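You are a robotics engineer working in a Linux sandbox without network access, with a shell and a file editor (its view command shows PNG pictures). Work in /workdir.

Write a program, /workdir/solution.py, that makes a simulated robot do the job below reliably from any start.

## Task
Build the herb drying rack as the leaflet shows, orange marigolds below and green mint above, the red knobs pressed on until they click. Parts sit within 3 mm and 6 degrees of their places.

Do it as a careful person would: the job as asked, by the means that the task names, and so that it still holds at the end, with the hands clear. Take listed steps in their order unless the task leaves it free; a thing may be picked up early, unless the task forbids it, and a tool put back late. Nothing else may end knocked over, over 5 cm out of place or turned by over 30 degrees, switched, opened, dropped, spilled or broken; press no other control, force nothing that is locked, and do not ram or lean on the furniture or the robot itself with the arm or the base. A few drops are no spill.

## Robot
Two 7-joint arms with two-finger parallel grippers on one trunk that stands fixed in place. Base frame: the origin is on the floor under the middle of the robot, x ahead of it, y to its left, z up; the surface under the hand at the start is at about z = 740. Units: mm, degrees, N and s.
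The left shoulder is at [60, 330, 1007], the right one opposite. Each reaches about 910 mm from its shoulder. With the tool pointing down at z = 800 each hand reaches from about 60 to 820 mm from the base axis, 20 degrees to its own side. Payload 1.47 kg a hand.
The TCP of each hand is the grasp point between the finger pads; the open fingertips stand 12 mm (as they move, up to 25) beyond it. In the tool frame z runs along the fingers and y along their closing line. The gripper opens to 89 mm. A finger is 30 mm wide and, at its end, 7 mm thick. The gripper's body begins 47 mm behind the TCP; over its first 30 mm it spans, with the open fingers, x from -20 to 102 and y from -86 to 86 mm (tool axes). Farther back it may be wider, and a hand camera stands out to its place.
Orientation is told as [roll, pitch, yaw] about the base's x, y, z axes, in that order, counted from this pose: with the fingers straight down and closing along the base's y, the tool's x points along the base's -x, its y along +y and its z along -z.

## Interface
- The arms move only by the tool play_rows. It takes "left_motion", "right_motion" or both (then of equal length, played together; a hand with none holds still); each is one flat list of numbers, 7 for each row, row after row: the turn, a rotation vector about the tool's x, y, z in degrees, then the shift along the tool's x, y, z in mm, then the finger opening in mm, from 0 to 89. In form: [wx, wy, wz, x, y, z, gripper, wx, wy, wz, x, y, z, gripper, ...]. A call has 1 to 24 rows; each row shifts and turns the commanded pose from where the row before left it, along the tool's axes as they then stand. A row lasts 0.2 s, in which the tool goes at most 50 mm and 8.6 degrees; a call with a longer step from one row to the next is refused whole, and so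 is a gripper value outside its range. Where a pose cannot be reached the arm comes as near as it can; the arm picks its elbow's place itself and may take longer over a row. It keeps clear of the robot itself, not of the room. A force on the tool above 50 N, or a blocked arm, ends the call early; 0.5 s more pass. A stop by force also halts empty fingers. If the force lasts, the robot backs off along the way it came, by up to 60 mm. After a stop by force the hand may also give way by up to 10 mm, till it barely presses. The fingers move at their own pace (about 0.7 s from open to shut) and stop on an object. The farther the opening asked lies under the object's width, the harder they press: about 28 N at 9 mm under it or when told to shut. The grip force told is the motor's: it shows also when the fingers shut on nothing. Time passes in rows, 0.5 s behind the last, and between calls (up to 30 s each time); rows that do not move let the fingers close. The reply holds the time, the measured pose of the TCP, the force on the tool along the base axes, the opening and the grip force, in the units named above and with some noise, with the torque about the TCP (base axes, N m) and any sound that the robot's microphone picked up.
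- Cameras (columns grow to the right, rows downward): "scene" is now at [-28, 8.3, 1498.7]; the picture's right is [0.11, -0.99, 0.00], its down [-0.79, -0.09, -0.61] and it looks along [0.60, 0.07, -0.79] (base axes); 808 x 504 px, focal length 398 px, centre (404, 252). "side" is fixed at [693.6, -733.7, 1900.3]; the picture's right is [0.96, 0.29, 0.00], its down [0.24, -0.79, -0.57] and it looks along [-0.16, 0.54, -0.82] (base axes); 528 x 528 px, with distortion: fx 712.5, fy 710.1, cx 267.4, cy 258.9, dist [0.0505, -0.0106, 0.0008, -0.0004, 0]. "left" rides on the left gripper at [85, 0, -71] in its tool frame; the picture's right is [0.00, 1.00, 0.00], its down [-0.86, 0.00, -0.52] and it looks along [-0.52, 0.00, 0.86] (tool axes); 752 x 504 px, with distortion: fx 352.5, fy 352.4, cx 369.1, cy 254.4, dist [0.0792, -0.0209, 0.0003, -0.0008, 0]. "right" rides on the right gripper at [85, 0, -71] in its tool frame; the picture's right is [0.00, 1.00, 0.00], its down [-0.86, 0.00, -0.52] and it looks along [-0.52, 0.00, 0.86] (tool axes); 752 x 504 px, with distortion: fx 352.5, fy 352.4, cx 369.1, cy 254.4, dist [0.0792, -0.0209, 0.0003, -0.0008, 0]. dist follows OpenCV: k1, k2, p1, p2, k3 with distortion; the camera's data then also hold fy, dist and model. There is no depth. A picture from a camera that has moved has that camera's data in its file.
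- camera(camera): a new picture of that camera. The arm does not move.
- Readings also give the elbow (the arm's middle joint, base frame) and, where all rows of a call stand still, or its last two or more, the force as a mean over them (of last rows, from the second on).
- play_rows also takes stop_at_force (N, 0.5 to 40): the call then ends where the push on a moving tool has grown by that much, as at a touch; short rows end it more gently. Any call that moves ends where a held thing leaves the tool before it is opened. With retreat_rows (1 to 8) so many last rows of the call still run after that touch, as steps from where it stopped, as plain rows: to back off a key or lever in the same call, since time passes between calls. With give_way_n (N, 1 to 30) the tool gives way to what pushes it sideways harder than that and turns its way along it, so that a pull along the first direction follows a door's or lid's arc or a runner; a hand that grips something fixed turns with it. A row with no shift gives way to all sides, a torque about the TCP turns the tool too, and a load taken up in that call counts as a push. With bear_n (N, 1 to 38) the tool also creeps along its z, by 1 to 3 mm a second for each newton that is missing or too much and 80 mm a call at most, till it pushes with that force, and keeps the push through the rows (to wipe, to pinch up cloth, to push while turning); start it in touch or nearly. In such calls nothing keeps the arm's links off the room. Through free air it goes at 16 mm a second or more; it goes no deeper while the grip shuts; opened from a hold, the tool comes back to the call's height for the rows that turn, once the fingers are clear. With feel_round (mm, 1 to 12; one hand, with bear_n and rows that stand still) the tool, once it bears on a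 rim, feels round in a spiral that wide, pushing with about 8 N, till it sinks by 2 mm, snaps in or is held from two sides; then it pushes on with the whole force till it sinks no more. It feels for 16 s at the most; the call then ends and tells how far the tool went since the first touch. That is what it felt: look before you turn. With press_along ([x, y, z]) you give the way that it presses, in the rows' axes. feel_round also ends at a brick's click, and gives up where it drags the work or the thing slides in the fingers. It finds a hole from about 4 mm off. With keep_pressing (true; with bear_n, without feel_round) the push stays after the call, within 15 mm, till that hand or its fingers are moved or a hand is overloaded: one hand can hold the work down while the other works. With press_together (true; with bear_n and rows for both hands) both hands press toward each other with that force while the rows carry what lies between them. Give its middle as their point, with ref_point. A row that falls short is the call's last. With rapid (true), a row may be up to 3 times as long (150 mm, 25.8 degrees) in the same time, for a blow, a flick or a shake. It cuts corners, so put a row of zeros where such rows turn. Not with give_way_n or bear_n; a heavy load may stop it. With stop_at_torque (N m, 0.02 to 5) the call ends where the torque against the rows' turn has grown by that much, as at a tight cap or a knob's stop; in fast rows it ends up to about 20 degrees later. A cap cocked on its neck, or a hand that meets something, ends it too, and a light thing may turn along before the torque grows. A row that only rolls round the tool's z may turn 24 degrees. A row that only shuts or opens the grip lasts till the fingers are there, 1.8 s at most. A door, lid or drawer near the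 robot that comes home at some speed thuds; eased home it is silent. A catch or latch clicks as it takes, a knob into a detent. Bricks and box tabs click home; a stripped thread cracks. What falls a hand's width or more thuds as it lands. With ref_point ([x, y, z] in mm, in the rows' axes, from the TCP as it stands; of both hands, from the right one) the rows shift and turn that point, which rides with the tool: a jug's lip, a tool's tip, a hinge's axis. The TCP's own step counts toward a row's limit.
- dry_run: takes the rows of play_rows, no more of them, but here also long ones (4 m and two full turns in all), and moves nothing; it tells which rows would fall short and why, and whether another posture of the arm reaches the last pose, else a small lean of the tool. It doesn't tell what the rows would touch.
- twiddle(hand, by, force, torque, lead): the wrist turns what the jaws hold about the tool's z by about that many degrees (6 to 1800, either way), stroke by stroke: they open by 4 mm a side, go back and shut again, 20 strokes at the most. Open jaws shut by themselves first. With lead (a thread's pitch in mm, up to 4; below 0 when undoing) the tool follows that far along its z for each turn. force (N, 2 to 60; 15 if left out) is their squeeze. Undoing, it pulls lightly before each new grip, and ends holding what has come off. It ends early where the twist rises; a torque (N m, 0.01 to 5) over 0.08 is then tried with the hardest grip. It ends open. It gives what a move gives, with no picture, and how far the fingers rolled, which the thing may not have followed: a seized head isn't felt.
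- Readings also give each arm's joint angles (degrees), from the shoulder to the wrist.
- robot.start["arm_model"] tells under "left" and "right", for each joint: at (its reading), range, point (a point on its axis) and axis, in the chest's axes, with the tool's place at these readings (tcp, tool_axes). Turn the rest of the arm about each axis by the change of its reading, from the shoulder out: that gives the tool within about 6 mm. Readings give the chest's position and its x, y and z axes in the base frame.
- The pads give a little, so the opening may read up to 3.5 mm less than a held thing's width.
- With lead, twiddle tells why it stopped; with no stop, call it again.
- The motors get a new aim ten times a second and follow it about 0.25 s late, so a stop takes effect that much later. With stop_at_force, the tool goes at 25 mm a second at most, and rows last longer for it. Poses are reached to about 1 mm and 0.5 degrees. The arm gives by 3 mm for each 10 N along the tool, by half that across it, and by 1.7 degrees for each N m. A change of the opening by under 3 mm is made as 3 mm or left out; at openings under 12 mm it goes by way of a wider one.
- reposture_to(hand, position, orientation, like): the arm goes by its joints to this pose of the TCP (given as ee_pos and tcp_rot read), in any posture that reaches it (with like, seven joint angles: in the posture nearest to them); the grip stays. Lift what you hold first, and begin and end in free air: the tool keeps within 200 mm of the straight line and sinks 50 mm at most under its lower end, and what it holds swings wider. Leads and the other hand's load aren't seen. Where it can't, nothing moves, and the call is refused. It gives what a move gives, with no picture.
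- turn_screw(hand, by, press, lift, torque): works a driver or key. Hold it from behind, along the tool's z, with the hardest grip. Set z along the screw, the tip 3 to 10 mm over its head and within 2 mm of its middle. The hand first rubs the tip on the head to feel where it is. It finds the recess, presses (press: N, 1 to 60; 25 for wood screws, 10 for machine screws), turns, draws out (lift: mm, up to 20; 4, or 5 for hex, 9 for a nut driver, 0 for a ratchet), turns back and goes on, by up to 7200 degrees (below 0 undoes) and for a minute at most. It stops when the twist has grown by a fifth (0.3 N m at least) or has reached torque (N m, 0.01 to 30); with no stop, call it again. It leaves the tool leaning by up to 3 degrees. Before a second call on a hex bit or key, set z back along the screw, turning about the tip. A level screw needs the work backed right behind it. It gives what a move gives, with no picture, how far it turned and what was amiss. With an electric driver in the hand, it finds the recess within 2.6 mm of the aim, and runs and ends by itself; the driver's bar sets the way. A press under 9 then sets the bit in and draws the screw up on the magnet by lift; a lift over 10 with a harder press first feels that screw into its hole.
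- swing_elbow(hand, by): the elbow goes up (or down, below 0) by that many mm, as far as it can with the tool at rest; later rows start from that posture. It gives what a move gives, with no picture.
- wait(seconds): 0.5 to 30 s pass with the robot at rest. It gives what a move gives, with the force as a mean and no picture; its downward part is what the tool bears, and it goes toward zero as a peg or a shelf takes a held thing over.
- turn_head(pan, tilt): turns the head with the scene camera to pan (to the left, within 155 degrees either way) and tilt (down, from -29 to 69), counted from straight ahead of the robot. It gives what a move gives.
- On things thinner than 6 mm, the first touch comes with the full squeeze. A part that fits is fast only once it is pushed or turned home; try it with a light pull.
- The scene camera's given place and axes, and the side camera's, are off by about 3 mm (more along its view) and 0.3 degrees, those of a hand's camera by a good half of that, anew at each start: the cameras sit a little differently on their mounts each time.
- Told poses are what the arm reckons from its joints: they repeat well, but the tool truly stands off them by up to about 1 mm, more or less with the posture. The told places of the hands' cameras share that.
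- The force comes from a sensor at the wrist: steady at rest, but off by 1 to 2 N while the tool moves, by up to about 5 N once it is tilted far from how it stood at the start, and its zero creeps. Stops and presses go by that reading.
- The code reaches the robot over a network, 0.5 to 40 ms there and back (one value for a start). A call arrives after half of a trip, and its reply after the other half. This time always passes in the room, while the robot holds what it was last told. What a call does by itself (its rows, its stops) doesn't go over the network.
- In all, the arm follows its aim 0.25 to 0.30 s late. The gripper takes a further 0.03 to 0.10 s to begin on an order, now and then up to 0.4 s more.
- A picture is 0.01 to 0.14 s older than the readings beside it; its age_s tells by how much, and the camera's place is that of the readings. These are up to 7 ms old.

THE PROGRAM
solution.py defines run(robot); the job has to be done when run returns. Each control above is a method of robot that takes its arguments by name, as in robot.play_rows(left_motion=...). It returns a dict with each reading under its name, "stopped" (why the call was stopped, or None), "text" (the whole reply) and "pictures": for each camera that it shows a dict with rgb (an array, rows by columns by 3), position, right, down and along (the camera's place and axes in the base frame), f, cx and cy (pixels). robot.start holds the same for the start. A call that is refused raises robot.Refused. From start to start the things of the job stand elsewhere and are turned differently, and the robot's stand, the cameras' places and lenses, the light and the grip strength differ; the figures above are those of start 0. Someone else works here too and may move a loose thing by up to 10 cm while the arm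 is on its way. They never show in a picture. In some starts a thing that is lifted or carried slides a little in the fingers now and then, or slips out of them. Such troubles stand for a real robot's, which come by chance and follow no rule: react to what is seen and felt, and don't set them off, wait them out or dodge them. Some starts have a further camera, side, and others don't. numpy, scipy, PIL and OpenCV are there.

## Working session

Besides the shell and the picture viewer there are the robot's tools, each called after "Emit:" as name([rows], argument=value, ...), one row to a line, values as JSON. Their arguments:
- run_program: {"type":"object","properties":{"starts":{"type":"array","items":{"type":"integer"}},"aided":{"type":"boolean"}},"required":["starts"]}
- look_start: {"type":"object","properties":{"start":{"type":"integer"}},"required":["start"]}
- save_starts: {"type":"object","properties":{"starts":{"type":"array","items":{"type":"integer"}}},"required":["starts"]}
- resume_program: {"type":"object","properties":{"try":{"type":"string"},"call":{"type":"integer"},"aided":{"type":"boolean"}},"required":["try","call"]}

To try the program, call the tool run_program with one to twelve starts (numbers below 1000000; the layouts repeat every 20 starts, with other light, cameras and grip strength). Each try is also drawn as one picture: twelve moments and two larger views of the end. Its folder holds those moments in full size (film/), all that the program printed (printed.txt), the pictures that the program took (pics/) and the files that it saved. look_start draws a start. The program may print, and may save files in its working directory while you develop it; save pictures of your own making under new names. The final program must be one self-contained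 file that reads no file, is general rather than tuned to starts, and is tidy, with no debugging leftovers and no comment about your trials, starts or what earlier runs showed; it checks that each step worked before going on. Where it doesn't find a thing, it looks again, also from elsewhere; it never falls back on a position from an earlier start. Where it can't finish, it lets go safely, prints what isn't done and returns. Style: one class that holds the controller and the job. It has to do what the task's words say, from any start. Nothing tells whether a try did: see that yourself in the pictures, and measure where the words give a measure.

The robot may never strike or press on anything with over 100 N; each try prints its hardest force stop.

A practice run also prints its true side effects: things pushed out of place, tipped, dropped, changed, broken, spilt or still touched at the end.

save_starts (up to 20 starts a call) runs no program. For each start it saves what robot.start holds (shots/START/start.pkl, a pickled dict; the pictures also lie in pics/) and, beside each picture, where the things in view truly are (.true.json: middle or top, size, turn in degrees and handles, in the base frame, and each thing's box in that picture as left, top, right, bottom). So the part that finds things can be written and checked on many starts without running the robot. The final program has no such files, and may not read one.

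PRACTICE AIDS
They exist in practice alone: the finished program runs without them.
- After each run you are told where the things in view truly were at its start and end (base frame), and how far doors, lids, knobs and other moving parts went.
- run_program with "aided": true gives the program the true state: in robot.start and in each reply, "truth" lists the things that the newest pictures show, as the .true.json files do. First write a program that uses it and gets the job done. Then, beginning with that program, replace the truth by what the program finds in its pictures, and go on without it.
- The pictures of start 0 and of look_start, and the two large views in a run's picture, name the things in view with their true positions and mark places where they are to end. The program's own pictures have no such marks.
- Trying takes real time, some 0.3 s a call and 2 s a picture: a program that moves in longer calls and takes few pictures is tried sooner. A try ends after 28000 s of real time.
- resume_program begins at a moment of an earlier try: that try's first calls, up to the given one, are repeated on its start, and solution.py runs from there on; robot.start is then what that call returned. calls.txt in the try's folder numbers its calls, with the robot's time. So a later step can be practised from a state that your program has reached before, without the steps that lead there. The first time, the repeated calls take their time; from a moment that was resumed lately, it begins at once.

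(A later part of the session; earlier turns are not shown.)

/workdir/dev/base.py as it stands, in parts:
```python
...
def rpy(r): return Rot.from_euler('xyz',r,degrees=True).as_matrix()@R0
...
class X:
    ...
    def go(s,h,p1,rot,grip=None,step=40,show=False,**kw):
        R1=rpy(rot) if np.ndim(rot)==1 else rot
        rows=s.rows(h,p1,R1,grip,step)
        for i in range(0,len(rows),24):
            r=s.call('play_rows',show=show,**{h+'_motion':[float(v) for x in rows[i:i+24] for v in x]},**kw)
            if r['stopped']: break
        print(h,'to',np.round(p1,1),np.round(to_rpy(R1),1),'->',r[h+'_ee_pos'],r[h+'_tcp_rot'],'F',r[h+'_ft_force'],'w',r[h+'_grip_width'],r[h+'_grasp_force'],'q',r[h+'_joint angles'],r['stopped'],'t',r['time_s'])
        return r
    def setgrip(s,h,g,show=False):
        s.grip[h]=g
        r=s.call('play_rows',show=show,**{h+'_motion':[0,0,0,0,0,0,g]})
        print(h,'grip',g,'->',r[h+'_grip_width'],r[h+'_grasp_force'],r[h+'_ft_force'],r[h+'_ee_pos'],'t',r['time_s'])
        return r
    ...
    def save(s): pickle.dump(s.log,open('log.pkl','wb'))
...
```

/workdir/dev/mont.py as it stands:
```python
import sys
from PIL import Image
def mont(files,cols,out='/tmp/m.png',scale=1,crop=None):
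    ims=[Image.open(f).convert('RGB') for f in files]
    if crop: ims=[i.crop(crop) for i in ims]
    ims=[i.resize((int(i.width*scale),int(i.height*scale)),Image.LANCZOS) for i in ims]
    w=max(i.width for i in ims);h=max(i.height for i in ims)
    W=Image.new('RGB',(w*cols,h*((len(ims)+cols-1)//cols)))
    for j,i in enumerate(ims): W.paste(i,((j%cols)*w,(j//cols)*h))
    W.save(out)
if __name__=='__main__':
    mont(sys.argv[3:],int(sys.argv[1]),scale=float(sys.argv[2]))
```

View /tmp/m.png

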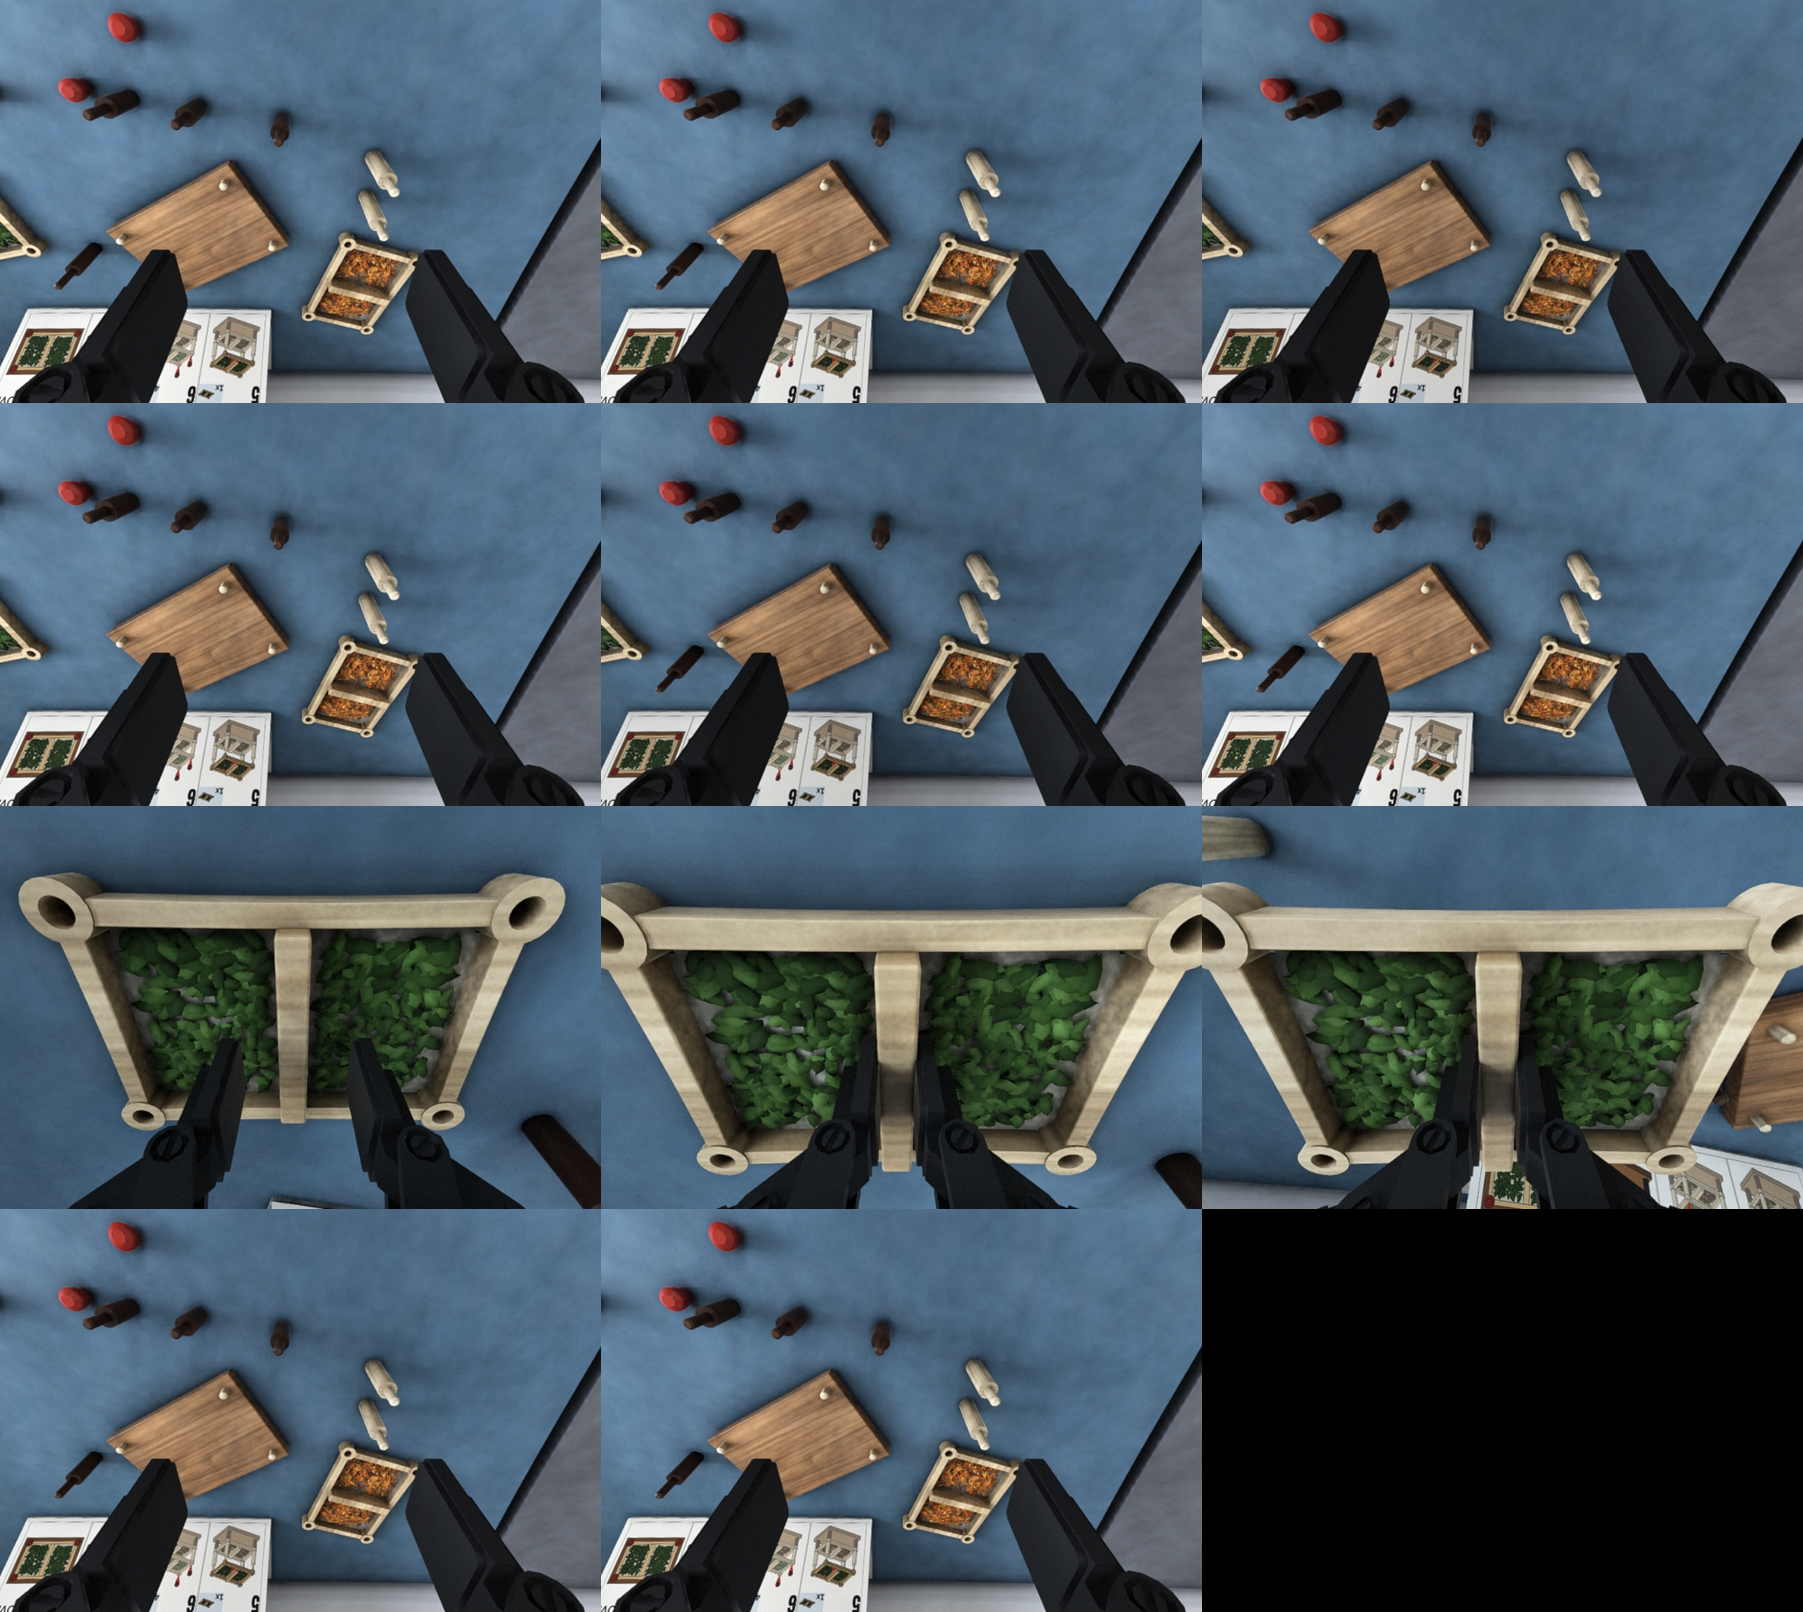

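```bash
cd /workdir; cat dev/base.py > solution.py; cat >> solution.py <<'E'
def run(robot):
    x=X(robot)
    h='right'
    def snap(t):
        x.snap('left',t); x.log[-1]+=(dict(x.r),)
    x.go('left',[450,250,1050],[0,0,90])
    x.go('left',[450,130,990],[0,90,90])
    x.go('left',[450,130,990],[0,105,90])
    x.go(h,[450,-120,980],[0,0,0]); snap('grip side')
    x.go(h,[450,-120,980],[0,0,-90]); snap('grip back open')
    x.setgrip(h,40); snap('grip back 40')
    x.go(h,[450,-150,1020],[0,0,0])
    for name,xy,z in (('long',(417,-114),825),('knob',(427,-281),780)):
        x.go(h,[*xy,920],[0,0,0],grip=60); x.go(h,[*xy,z],[0,0,0]); x.setgrip(h,0)
        x.go(h,[*xy,920],[0,0,0])
        x.go(h,[450,-100,1020],[0,0,-90])
        x.go(h,[450,20,1050+(z-790)*.4],[0,0,-90]); snap(name)
        x.go(h,[450,0,1080],[0,-45,-90]); x.go(h,[450,0,1080],[0,-45,-90]);
        x.go(h,[450,20,1080],[0,50,-90]); snap(name+' under')
        x.go(h,[450,-150,1020],[0,0,-45])
        x.go(h,[*xy,920],[0,0,0]); x.go(h,[*xy,z+5],[0,0,0]); x.go(h,[*xy,z-5],[0,0,0],step=2,stop_at_force=3); x.setgrip(h,60); x.go(h,[*xy,920],[0,0,0])
    x.go(h,[596,-170,900],[0,0,13],grip=45)
    x.go(h,[596,-170,772],[0,0,13]); x.setgrip(h,0)
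    x.go(h,[596,-170,900],[0,0,13])
    x.go(h,[450,-80,1060],[0,0,0]); snap('screen side')
    x.go(h,[450,-60,1100],[35,0,0]); snap('screen under')
    x.go(h,[450,-150,1020],[0,0,0])
    x.go(h,[596,-170,900],[0,0,13]); x.go(h,[596,-170,778],[0,0,13]); x.go(h,[596,-170,768],[0,0,13],step=2,stop_at_force=3); x.setgrip(h,45); x.go(h,[596,-170,900],[0,0,13])
    x.save()
E
```

```text
(no output)
```

Emit:
run_program(starts=[0])

```text
start 0: the program ran to its end; ended at 85 s after 58 calls; force stops 0; side effects: none; picture: runs/004_start0/film.png
truly, at the start (base frame, mm): drying rack base middle [609.0, 178.0, 758.0], turned 120.0 degrees; marigold screen middle [727.0, 424.0, 753.0], turned 161.0 degrees; mint screen middle [596.0, -170.0, 753.0], turned -77.0 degrees; short post middle [418.0, 125.0, 780.0], turned -42.0 degrees; long post middle [489.0, 419.0, 789.0], turned -121.0 degrees; short post middle [425.0, 202.0, 780.0], turned 36.0 degrees; long post middle [417.0, -114.0, 789.0], turned -104.0 degrees; short post middle [441.0, 300.0, 780.0], turned -68.0 degrees; long post middle [548.0, 418.0, 789.0], turned -113.0 degrees; short post middle [641.0, 7.0, 780.0], turned 88.0 degrees; long post middle [555.0, -347.0, 789.0], turned -56.0 degrees; post knob middle [427.0, -281.0, 754.0], turned 136.0 degrees; post knob middle [407.0, 79.0, 754.0], turned -176.0 degrees; post knob middle [350.0, 149.0, 754.0], turned 32.0 degrees; post knob middle [414.0, -25.0, 754.0], turned 168.0 degrees
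truly, at the end (base frame, mm): drying rack base middle [609.0, 178.0, 758.0], turned 120.0 degrees; marigold screen middle [727.0, 424.0, 753.0], turned 161.0 degrees; mint screen middle [596.0, -170.0, 753.0], turned -77.0 degrees; short post middle [418.0, 125.0, 780.0], turned -42.0 degrees; long post middle [489.0, 419.0, 789.0], turned -121.0 degrees; short post middle [425.0, 202.0, 780.0], turned 36.0 degrees; long post middle [417.0, -113.0, 789.0], turned -104.0 degrees; short post middle [441.0, 300.0, 780.0], turned -68.0 degrees; long post middle [548.0, 418.0, 789.0], turned -113.0 degrees; short post middle [641.0, 7.0, 780.0], turned 88.0 degrees; long post middle [555.0, -347.0, 789.0], turned -56.0 degrees; post knob middle [429.0, -281.0, 754.0], turned 136.0 degrees; post knob middle [407.0, 79.0, 754.0], turned -176.0 degrees; post knob middle [350.0, 149.0, 754.0], turned 32.0 degrees; post knob middle [414.0, -25.0, 754.0], turned 168.0 degrees; leaflet middle [876.0, 59.0, 873.0], turned -92.0 degrees
in row 5 (right hand): the force on the tool changed by as much as was asked; the commanded pose now lies on the row's line, as far along as the tool got t 63.3
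right grip 60 -> 59.6 0.0 [-0.4, 0.2, 0.3] [428.0, -281.3, 780.5] t 64.5
right to [ 427 -281  920] [0. 0. 0.] -> [426.5, -280.8, 920.6] [0.0, 0.1, -0.2] F [-0.3, -0.3, 0.0] w 59.6 0.1 q [22.1, -16.4, -13.9, 141.4, -4.7, 54.7, -168.3] None t 66.1
right to [ 596 -170  900] [ 0.  0. 13.] -> [596.4, -168.6, 899.9] [0.1, 0.2, 13.0] F [-0.6, 0.1, 0.1] w 44.4 0.0 q [13.5, 20.8, 3.6, 101.2, -1.3, 58.2, -175.4] None t 67.9
right to [ 596 -170  772] [ 0.  0. 13.] -> [596.5, -170.9, 771.1] [-0.3, -0.3, 13.0] F [-0.5, -0.1, -0.1] w 44.4 0.0 q [9.0, 32.5, 8.3, 107.1, -7.4, 40.6, -171.4] None t 69.4
right grip 0 -> 14.0 28.2 [-0.8, -0.4, 0.5] [596.3, -170.9, 772.0] t 70.6
right to [ 596 -170  900] [ 0.  0. 13.] -> [595.6, -170.4, 899.0] [0.2, 0.2, 13.1] F [-0.3, 0.2, -1.4] w 14.0 27.8 q [6.6, 21.0, 11.4, 101.5, -4.5, 58.2, -173.5] None t 72.0
right to [ 450  -80 1060] [0. 0. 0.] -> [449.7, -79.9, 1059.9] [0.1, 0.0, 0.1] F [-0.5, -0.2, -0.8] w 14.0 28.0 q [14.0, -3.4, 18.0, 105.3, 1.1, 78.0, -148.3] None t 74.0
snap 7 screen side left
right to [ 450  -60 1100] [35.  0.  0.] -> [450.4, -59.6, 1100.6] [35.0, -0.2, 0.0] F [-0.1, -0.4, -0.9] w 14.0 28.2 q [12.8, -13.1, 7.0, 117.0, 37.5, 67.4, -172.4] None t 75.7
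snap 8 screen under left
right to [ 450 -150 1020] [0. 0. 0.] -> [450.6, -150.7, 1019.9] [0.2, -0.1, 0.0] F [-0.4, -0.2, -0.7] w 14.0 28.4 q [10.1, -9.7, 13.5, 118.4, 2.5, 70.9, -157.4] None t 77.4
right to [ 596 -170  900] [ 0.  0. 13.] -> [596.1, -170.3, 899.8] [-0.4, 0.1, 13.1] F [-0.4, 0.0, -0.8] w 14.0 28.0 q [7.2, 20.9, 10.9, 101.4, -5.1, 58.2, -173.0] None t 79.0
right to [ 596 -170  778] [ 0.  0. 13.] -> [594.3, -170.1, 778.6] [0.1, 0.1, 13.0] F [-0.5, -0.1, -1.0] w 14.0 28.2 q [7.2, 31.7, 10.3, 107.1, -8.0, 42.0, -171.0] None t 80.4
right to [ 596 -170  768] [ 0.  0. 13.] -> [595.9, -170.0, 772.1] [0.0, -0.3, 13.1] F [-0.4, 0.0, 0.1] w 14.0 28.7 q [8.9, 32.4, 8.4, 107.2, -6.9, 40.7, -171.9] stopped in row 6 (right hand): the force on the tool changed by as much as was asked; the commanded pose now lies on the row's line, as far along as the tool got t 82.2
right grip 45 -> 45.2 0.0 [-0.5, -0.1, -0.1] [596.0, -169.8, 772.1] t 83.8
right to [ 596 -170  900] [ 0.  0. 13.] -> [595.8, -170.5, 899.5] [0.1, 0.3, 13.0] F [0.1, -0.3, -0.1] w 45.2 0.1 q [6.8, 21.1, 11.2, 101.3, -4.6, 58.4, -173.4] None t 85.2
```

```bash
cd /workdir/runs/004_start0; head -4 printed.txt | cut -c1-220; cd pics; ls *.png | tr '\n' ' '; python3 /workdir/dev/mont.py 3 0.85 $(ls *.png | grep -v ^000)
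```

```text
left to [ 450  250 1050] [ 0.  0. 90.] -> [450.2, 250.2, 1050.0] [0.0, -0.2, 90.0] F [-0.1, 0.2, 0.2] w 88.8 0.0 q [61.9, -22.3, -42.0, 119.0, -15.2, 78.4, -64.7] None t 3.1
solution.py:50: UserWarning: Gimbal lock detected. Setting third angle to zero since it is not possible to uniquely determine all angles.
  x.go('left',[450,130,990],[0,90,90])
left to [450 130 990] [-90.  90.   0.] -> [449.5, 129.0, 990.0] [172.0, 89.7, -98.3] F [0.8, -1.5, -1.1] w 88.8 0.0 q [92.8, -75.5, -91.2, 143.8, 25.5, 36.7, -111.4] None t 6.1
000_left.png 000_right.png 000_scene.png 000_side.png 006_left.png 009_left.png 011_left.png 021_left.png 026_left.png 042_left.png 047_left.png 062_left.png 064_left.png 
```

View /tmp/m.png

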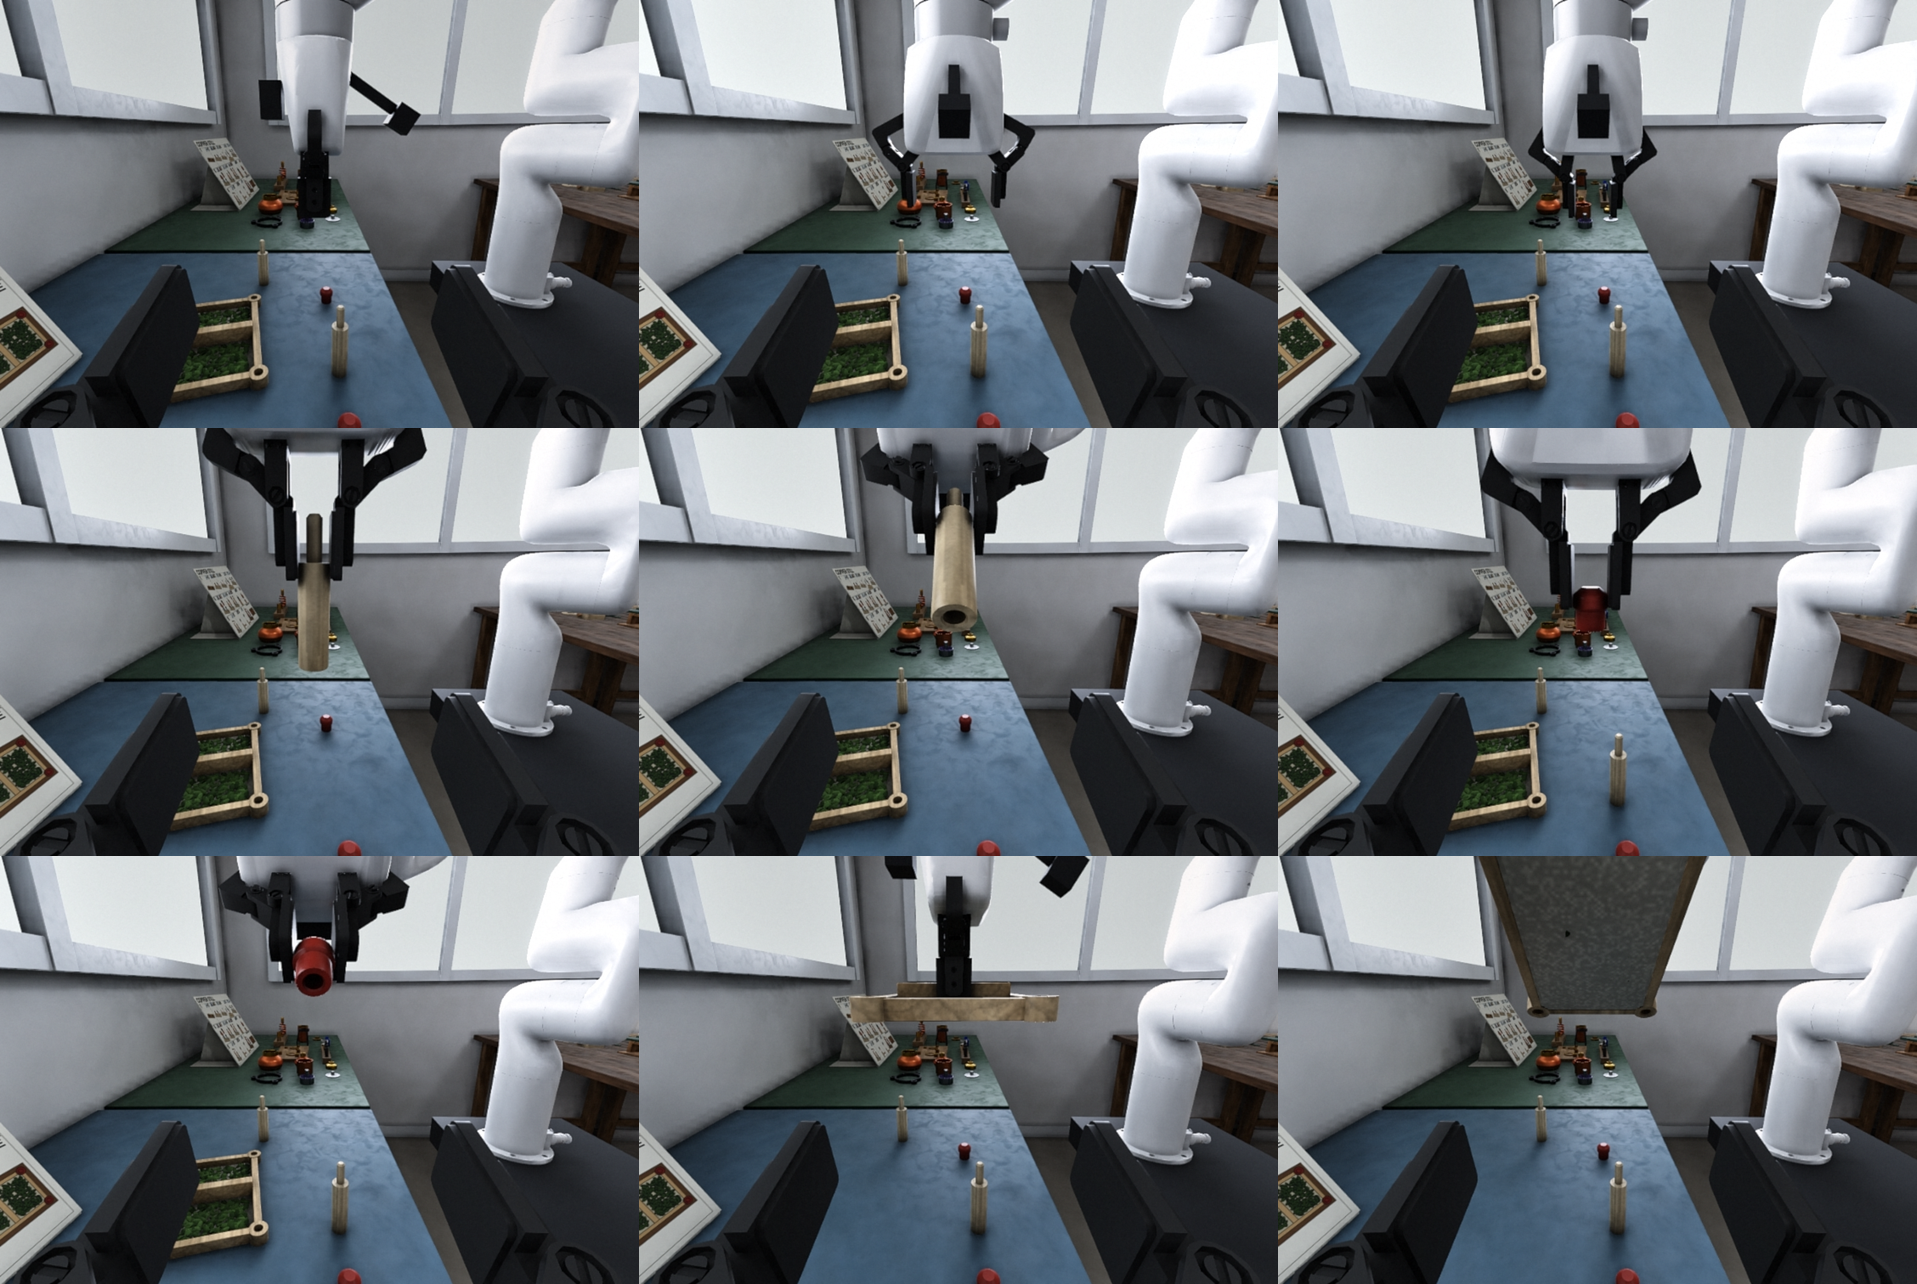

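```bash
cd /workdir; cat > dev/camu.py <<'E'
import numpy as np, cv2
def project(c,P):
    P=np.asarray(P,float); d=P-c['position']
    z=d@c['along']; x=(d@c['right'])/z; y=(d@c['down'])/z
    k1,k2,p1,p2,k3=c.get('dist',[0]*5)
    r2=x*x+y*y; s=1+r2*(k1+r2*(k2+r2*k3))
    xd=x*s+2*p1*x*y+p2*(r2+2*x*x); yd=y*s+p1*(r2+2*y*y)+2*p2*x*y
    return np.stack([c['f']*xd+c['cx'],c.get('fy',c['f'])*yd+c['cy']],-1)
def rect(c,o,ex,ey,xr,yr,sc,grid=10):
    xs=np.arange(xr[0],xr[1],1/sc); ys=np.arange(yr[0],yr[1],1/sc)
    X,Y=np.meshgrid(xs,ys); P=o+X[...,None]*ex+Y[...,None]*ey
    uv=project(c,P).astype(np.float32)
    im=cv2.remap(c['rgb'],uv[...,0],uv[...,1],cv2.INTER_CUBIC)
    im=(255*(im/255.)**.7).astype(np.uint8)
    ov=im.copy()
    for g in range(int(np.ceil(xr[0]/grid))*grid,xr[1],grid):
        u=int(round((g-xr[0])*sc)); cv2.line(ov,(u,0),(u,im.shape[0]),(0,255,255),1); cv2.putText(im,str(g),(u+2,12),0,.4,(255,0,255),1)
    for g in range(int(np.ceil(yr[0]/grid))*grid,yr[1],grid):
        u=int(round((g-yr[0])*sc)); cv2.line(ov,(0,u),(im.shape[1],u),(0,255,255),1); cv2.putText(im,str(g),(2,u-2),0,.4,(255,0,255),1)
    return cv2.addWeighted(im,.75,ov,.25,0)
def hcat(L):
    h=max(i.shape[0] for i in L); return np.hstack([np.pad(i,((0,h-i.shape[0]),(0,4),(0,0))) for i in L])
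def vcat(L):
    w=max(i.shape[1] for i in L); return np.vstack([np.pad(i,((0,4),(0,w-i.shape[1]),(0,0))) for i in L])
def save(im,f='/tmp/m.png'): cv2.imwrite(f,im[...,::-1])
E
python3 - <<'E'
import sys; sys.path.insert(0,'dev')
from camu import *; from base import *
L=pickle.load(open('runs/004_start0/log.pkl','rb'))
def g(i):
    c=L[i][2]['pictures']['left']; r=L[i][3]; return c,np.array(r['right_ee_pos']),rpy(r['right_tcp_rot'])
c,p,R=g(0); a=rect(c,p,R[:,0],R[:,2],(-70,130),(-220,40),2.6,20)
c,p,R=g(1); b=rect(c,p,R[:,1],R[:,2],(-100,100),(-220,40),2.6,20)
c,p,R=g(2); b2=rect(c,p,R[:,1],R[:,2],(-100,100),(-220,40),2.6,20)
c,p,R=g(3); d=rect(c,p,R[:,1],R[:,2],(-40,40),(-60,90),5,10)
c,p,R=g(5); e=rect(c,p,R[:,1],R[:,2],(-30,30),(-15,47),12,5)
c,p,R=g(6); f=rect(c,p+R[:,2]*40,R[:,1],R[:,0],(-15,15),(-15,15),12,5)
c,p,R=g(4); f2=rect(c,p+R[:,2]*85,R[:,1],R[:,0],(-15,15),(-15,15),12,5)
save(vcat([hcat([a,b,b2]),hcat([d,e,vcat([f,f2])])]))
E
```

```text
(no output)
```

View /tmp/m.png

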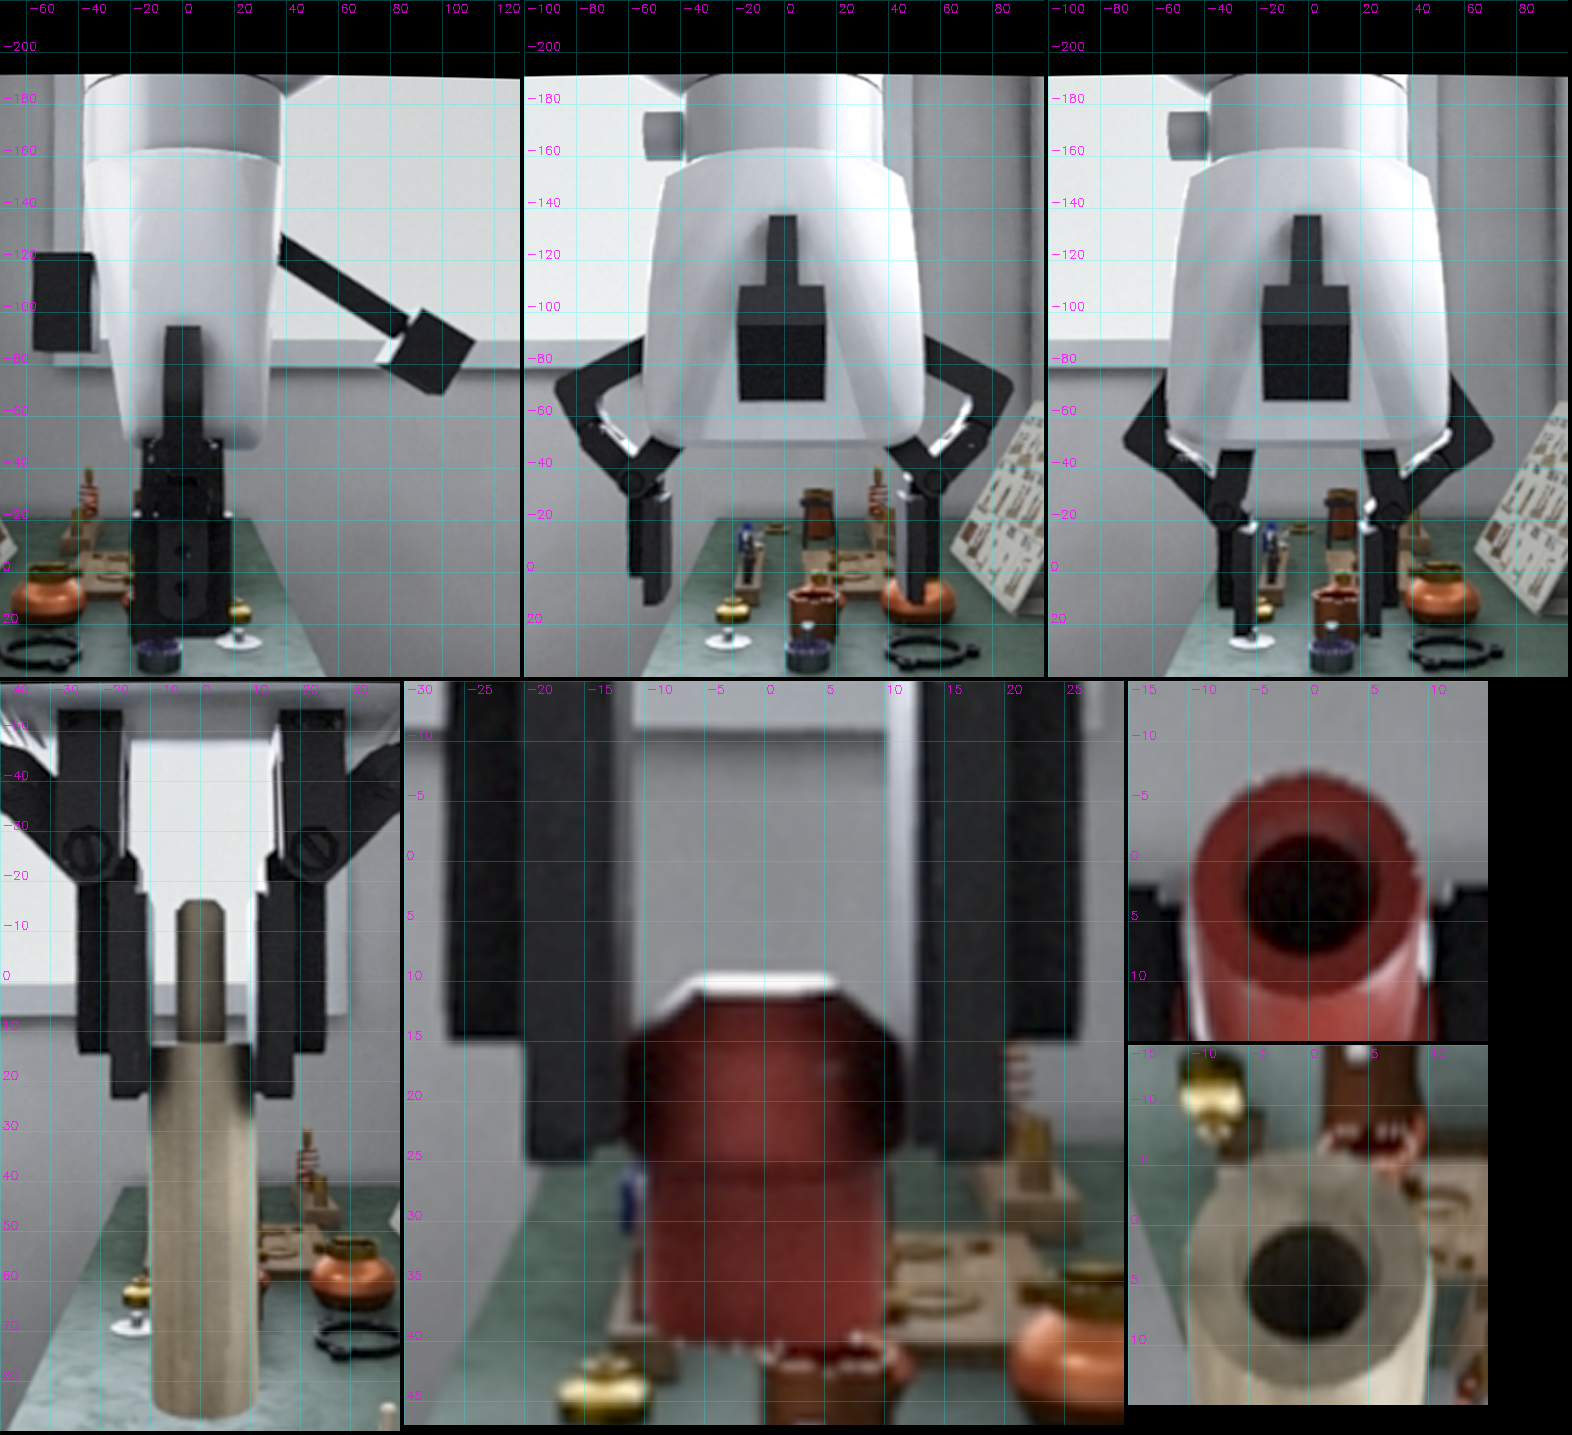

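```bash
cd /workdir; python3 - <<'E'
import sys; sys.path.insert(0,'dev')
from camu import *; from base import *
L=pickle.load(open('runs/004_start0/log.pkl','rb'))
c=L[7][2]['pictures']['left']; r=L[7][3]; p=np.array(r['right_ee_pos']); R=rpy(r['right_tcp_rot'])
a=rect(c,p+R[:,1]*89,R[:,0],R[:,2],(-80,80),(-10,45),6,10)
L3=pickle.load(open('runs/003_start0/log.pkl','rb'))
c=L3[6][2]['pictures']['right']; t=np.radians(-77); ex=np.array([np.cos(t),np.sin(t),0]); ey=np.array([np.sin(t),-np.cos(t),0])
b=rect(c,np.array([597,-169,756.]),ex,ey,(-110,110),(-80,80),4,10)
L2=pickle.load(open('runs/002_start0/log.pkl','rb'))
c=L2[9][2]['pictures']['left']; t=np.radians(120); ex=np.array([np.cos(t),np.sin(t),0]); ey=np.array([np.sin(t),-np.cos(t),0])
d=rect(c,np.array([609,178,762.]),ex,ey,(-115,115),(-85,85),4,10)
save(vcat([a,hcat([b,d])]))
E
```

```text
(no output)
```

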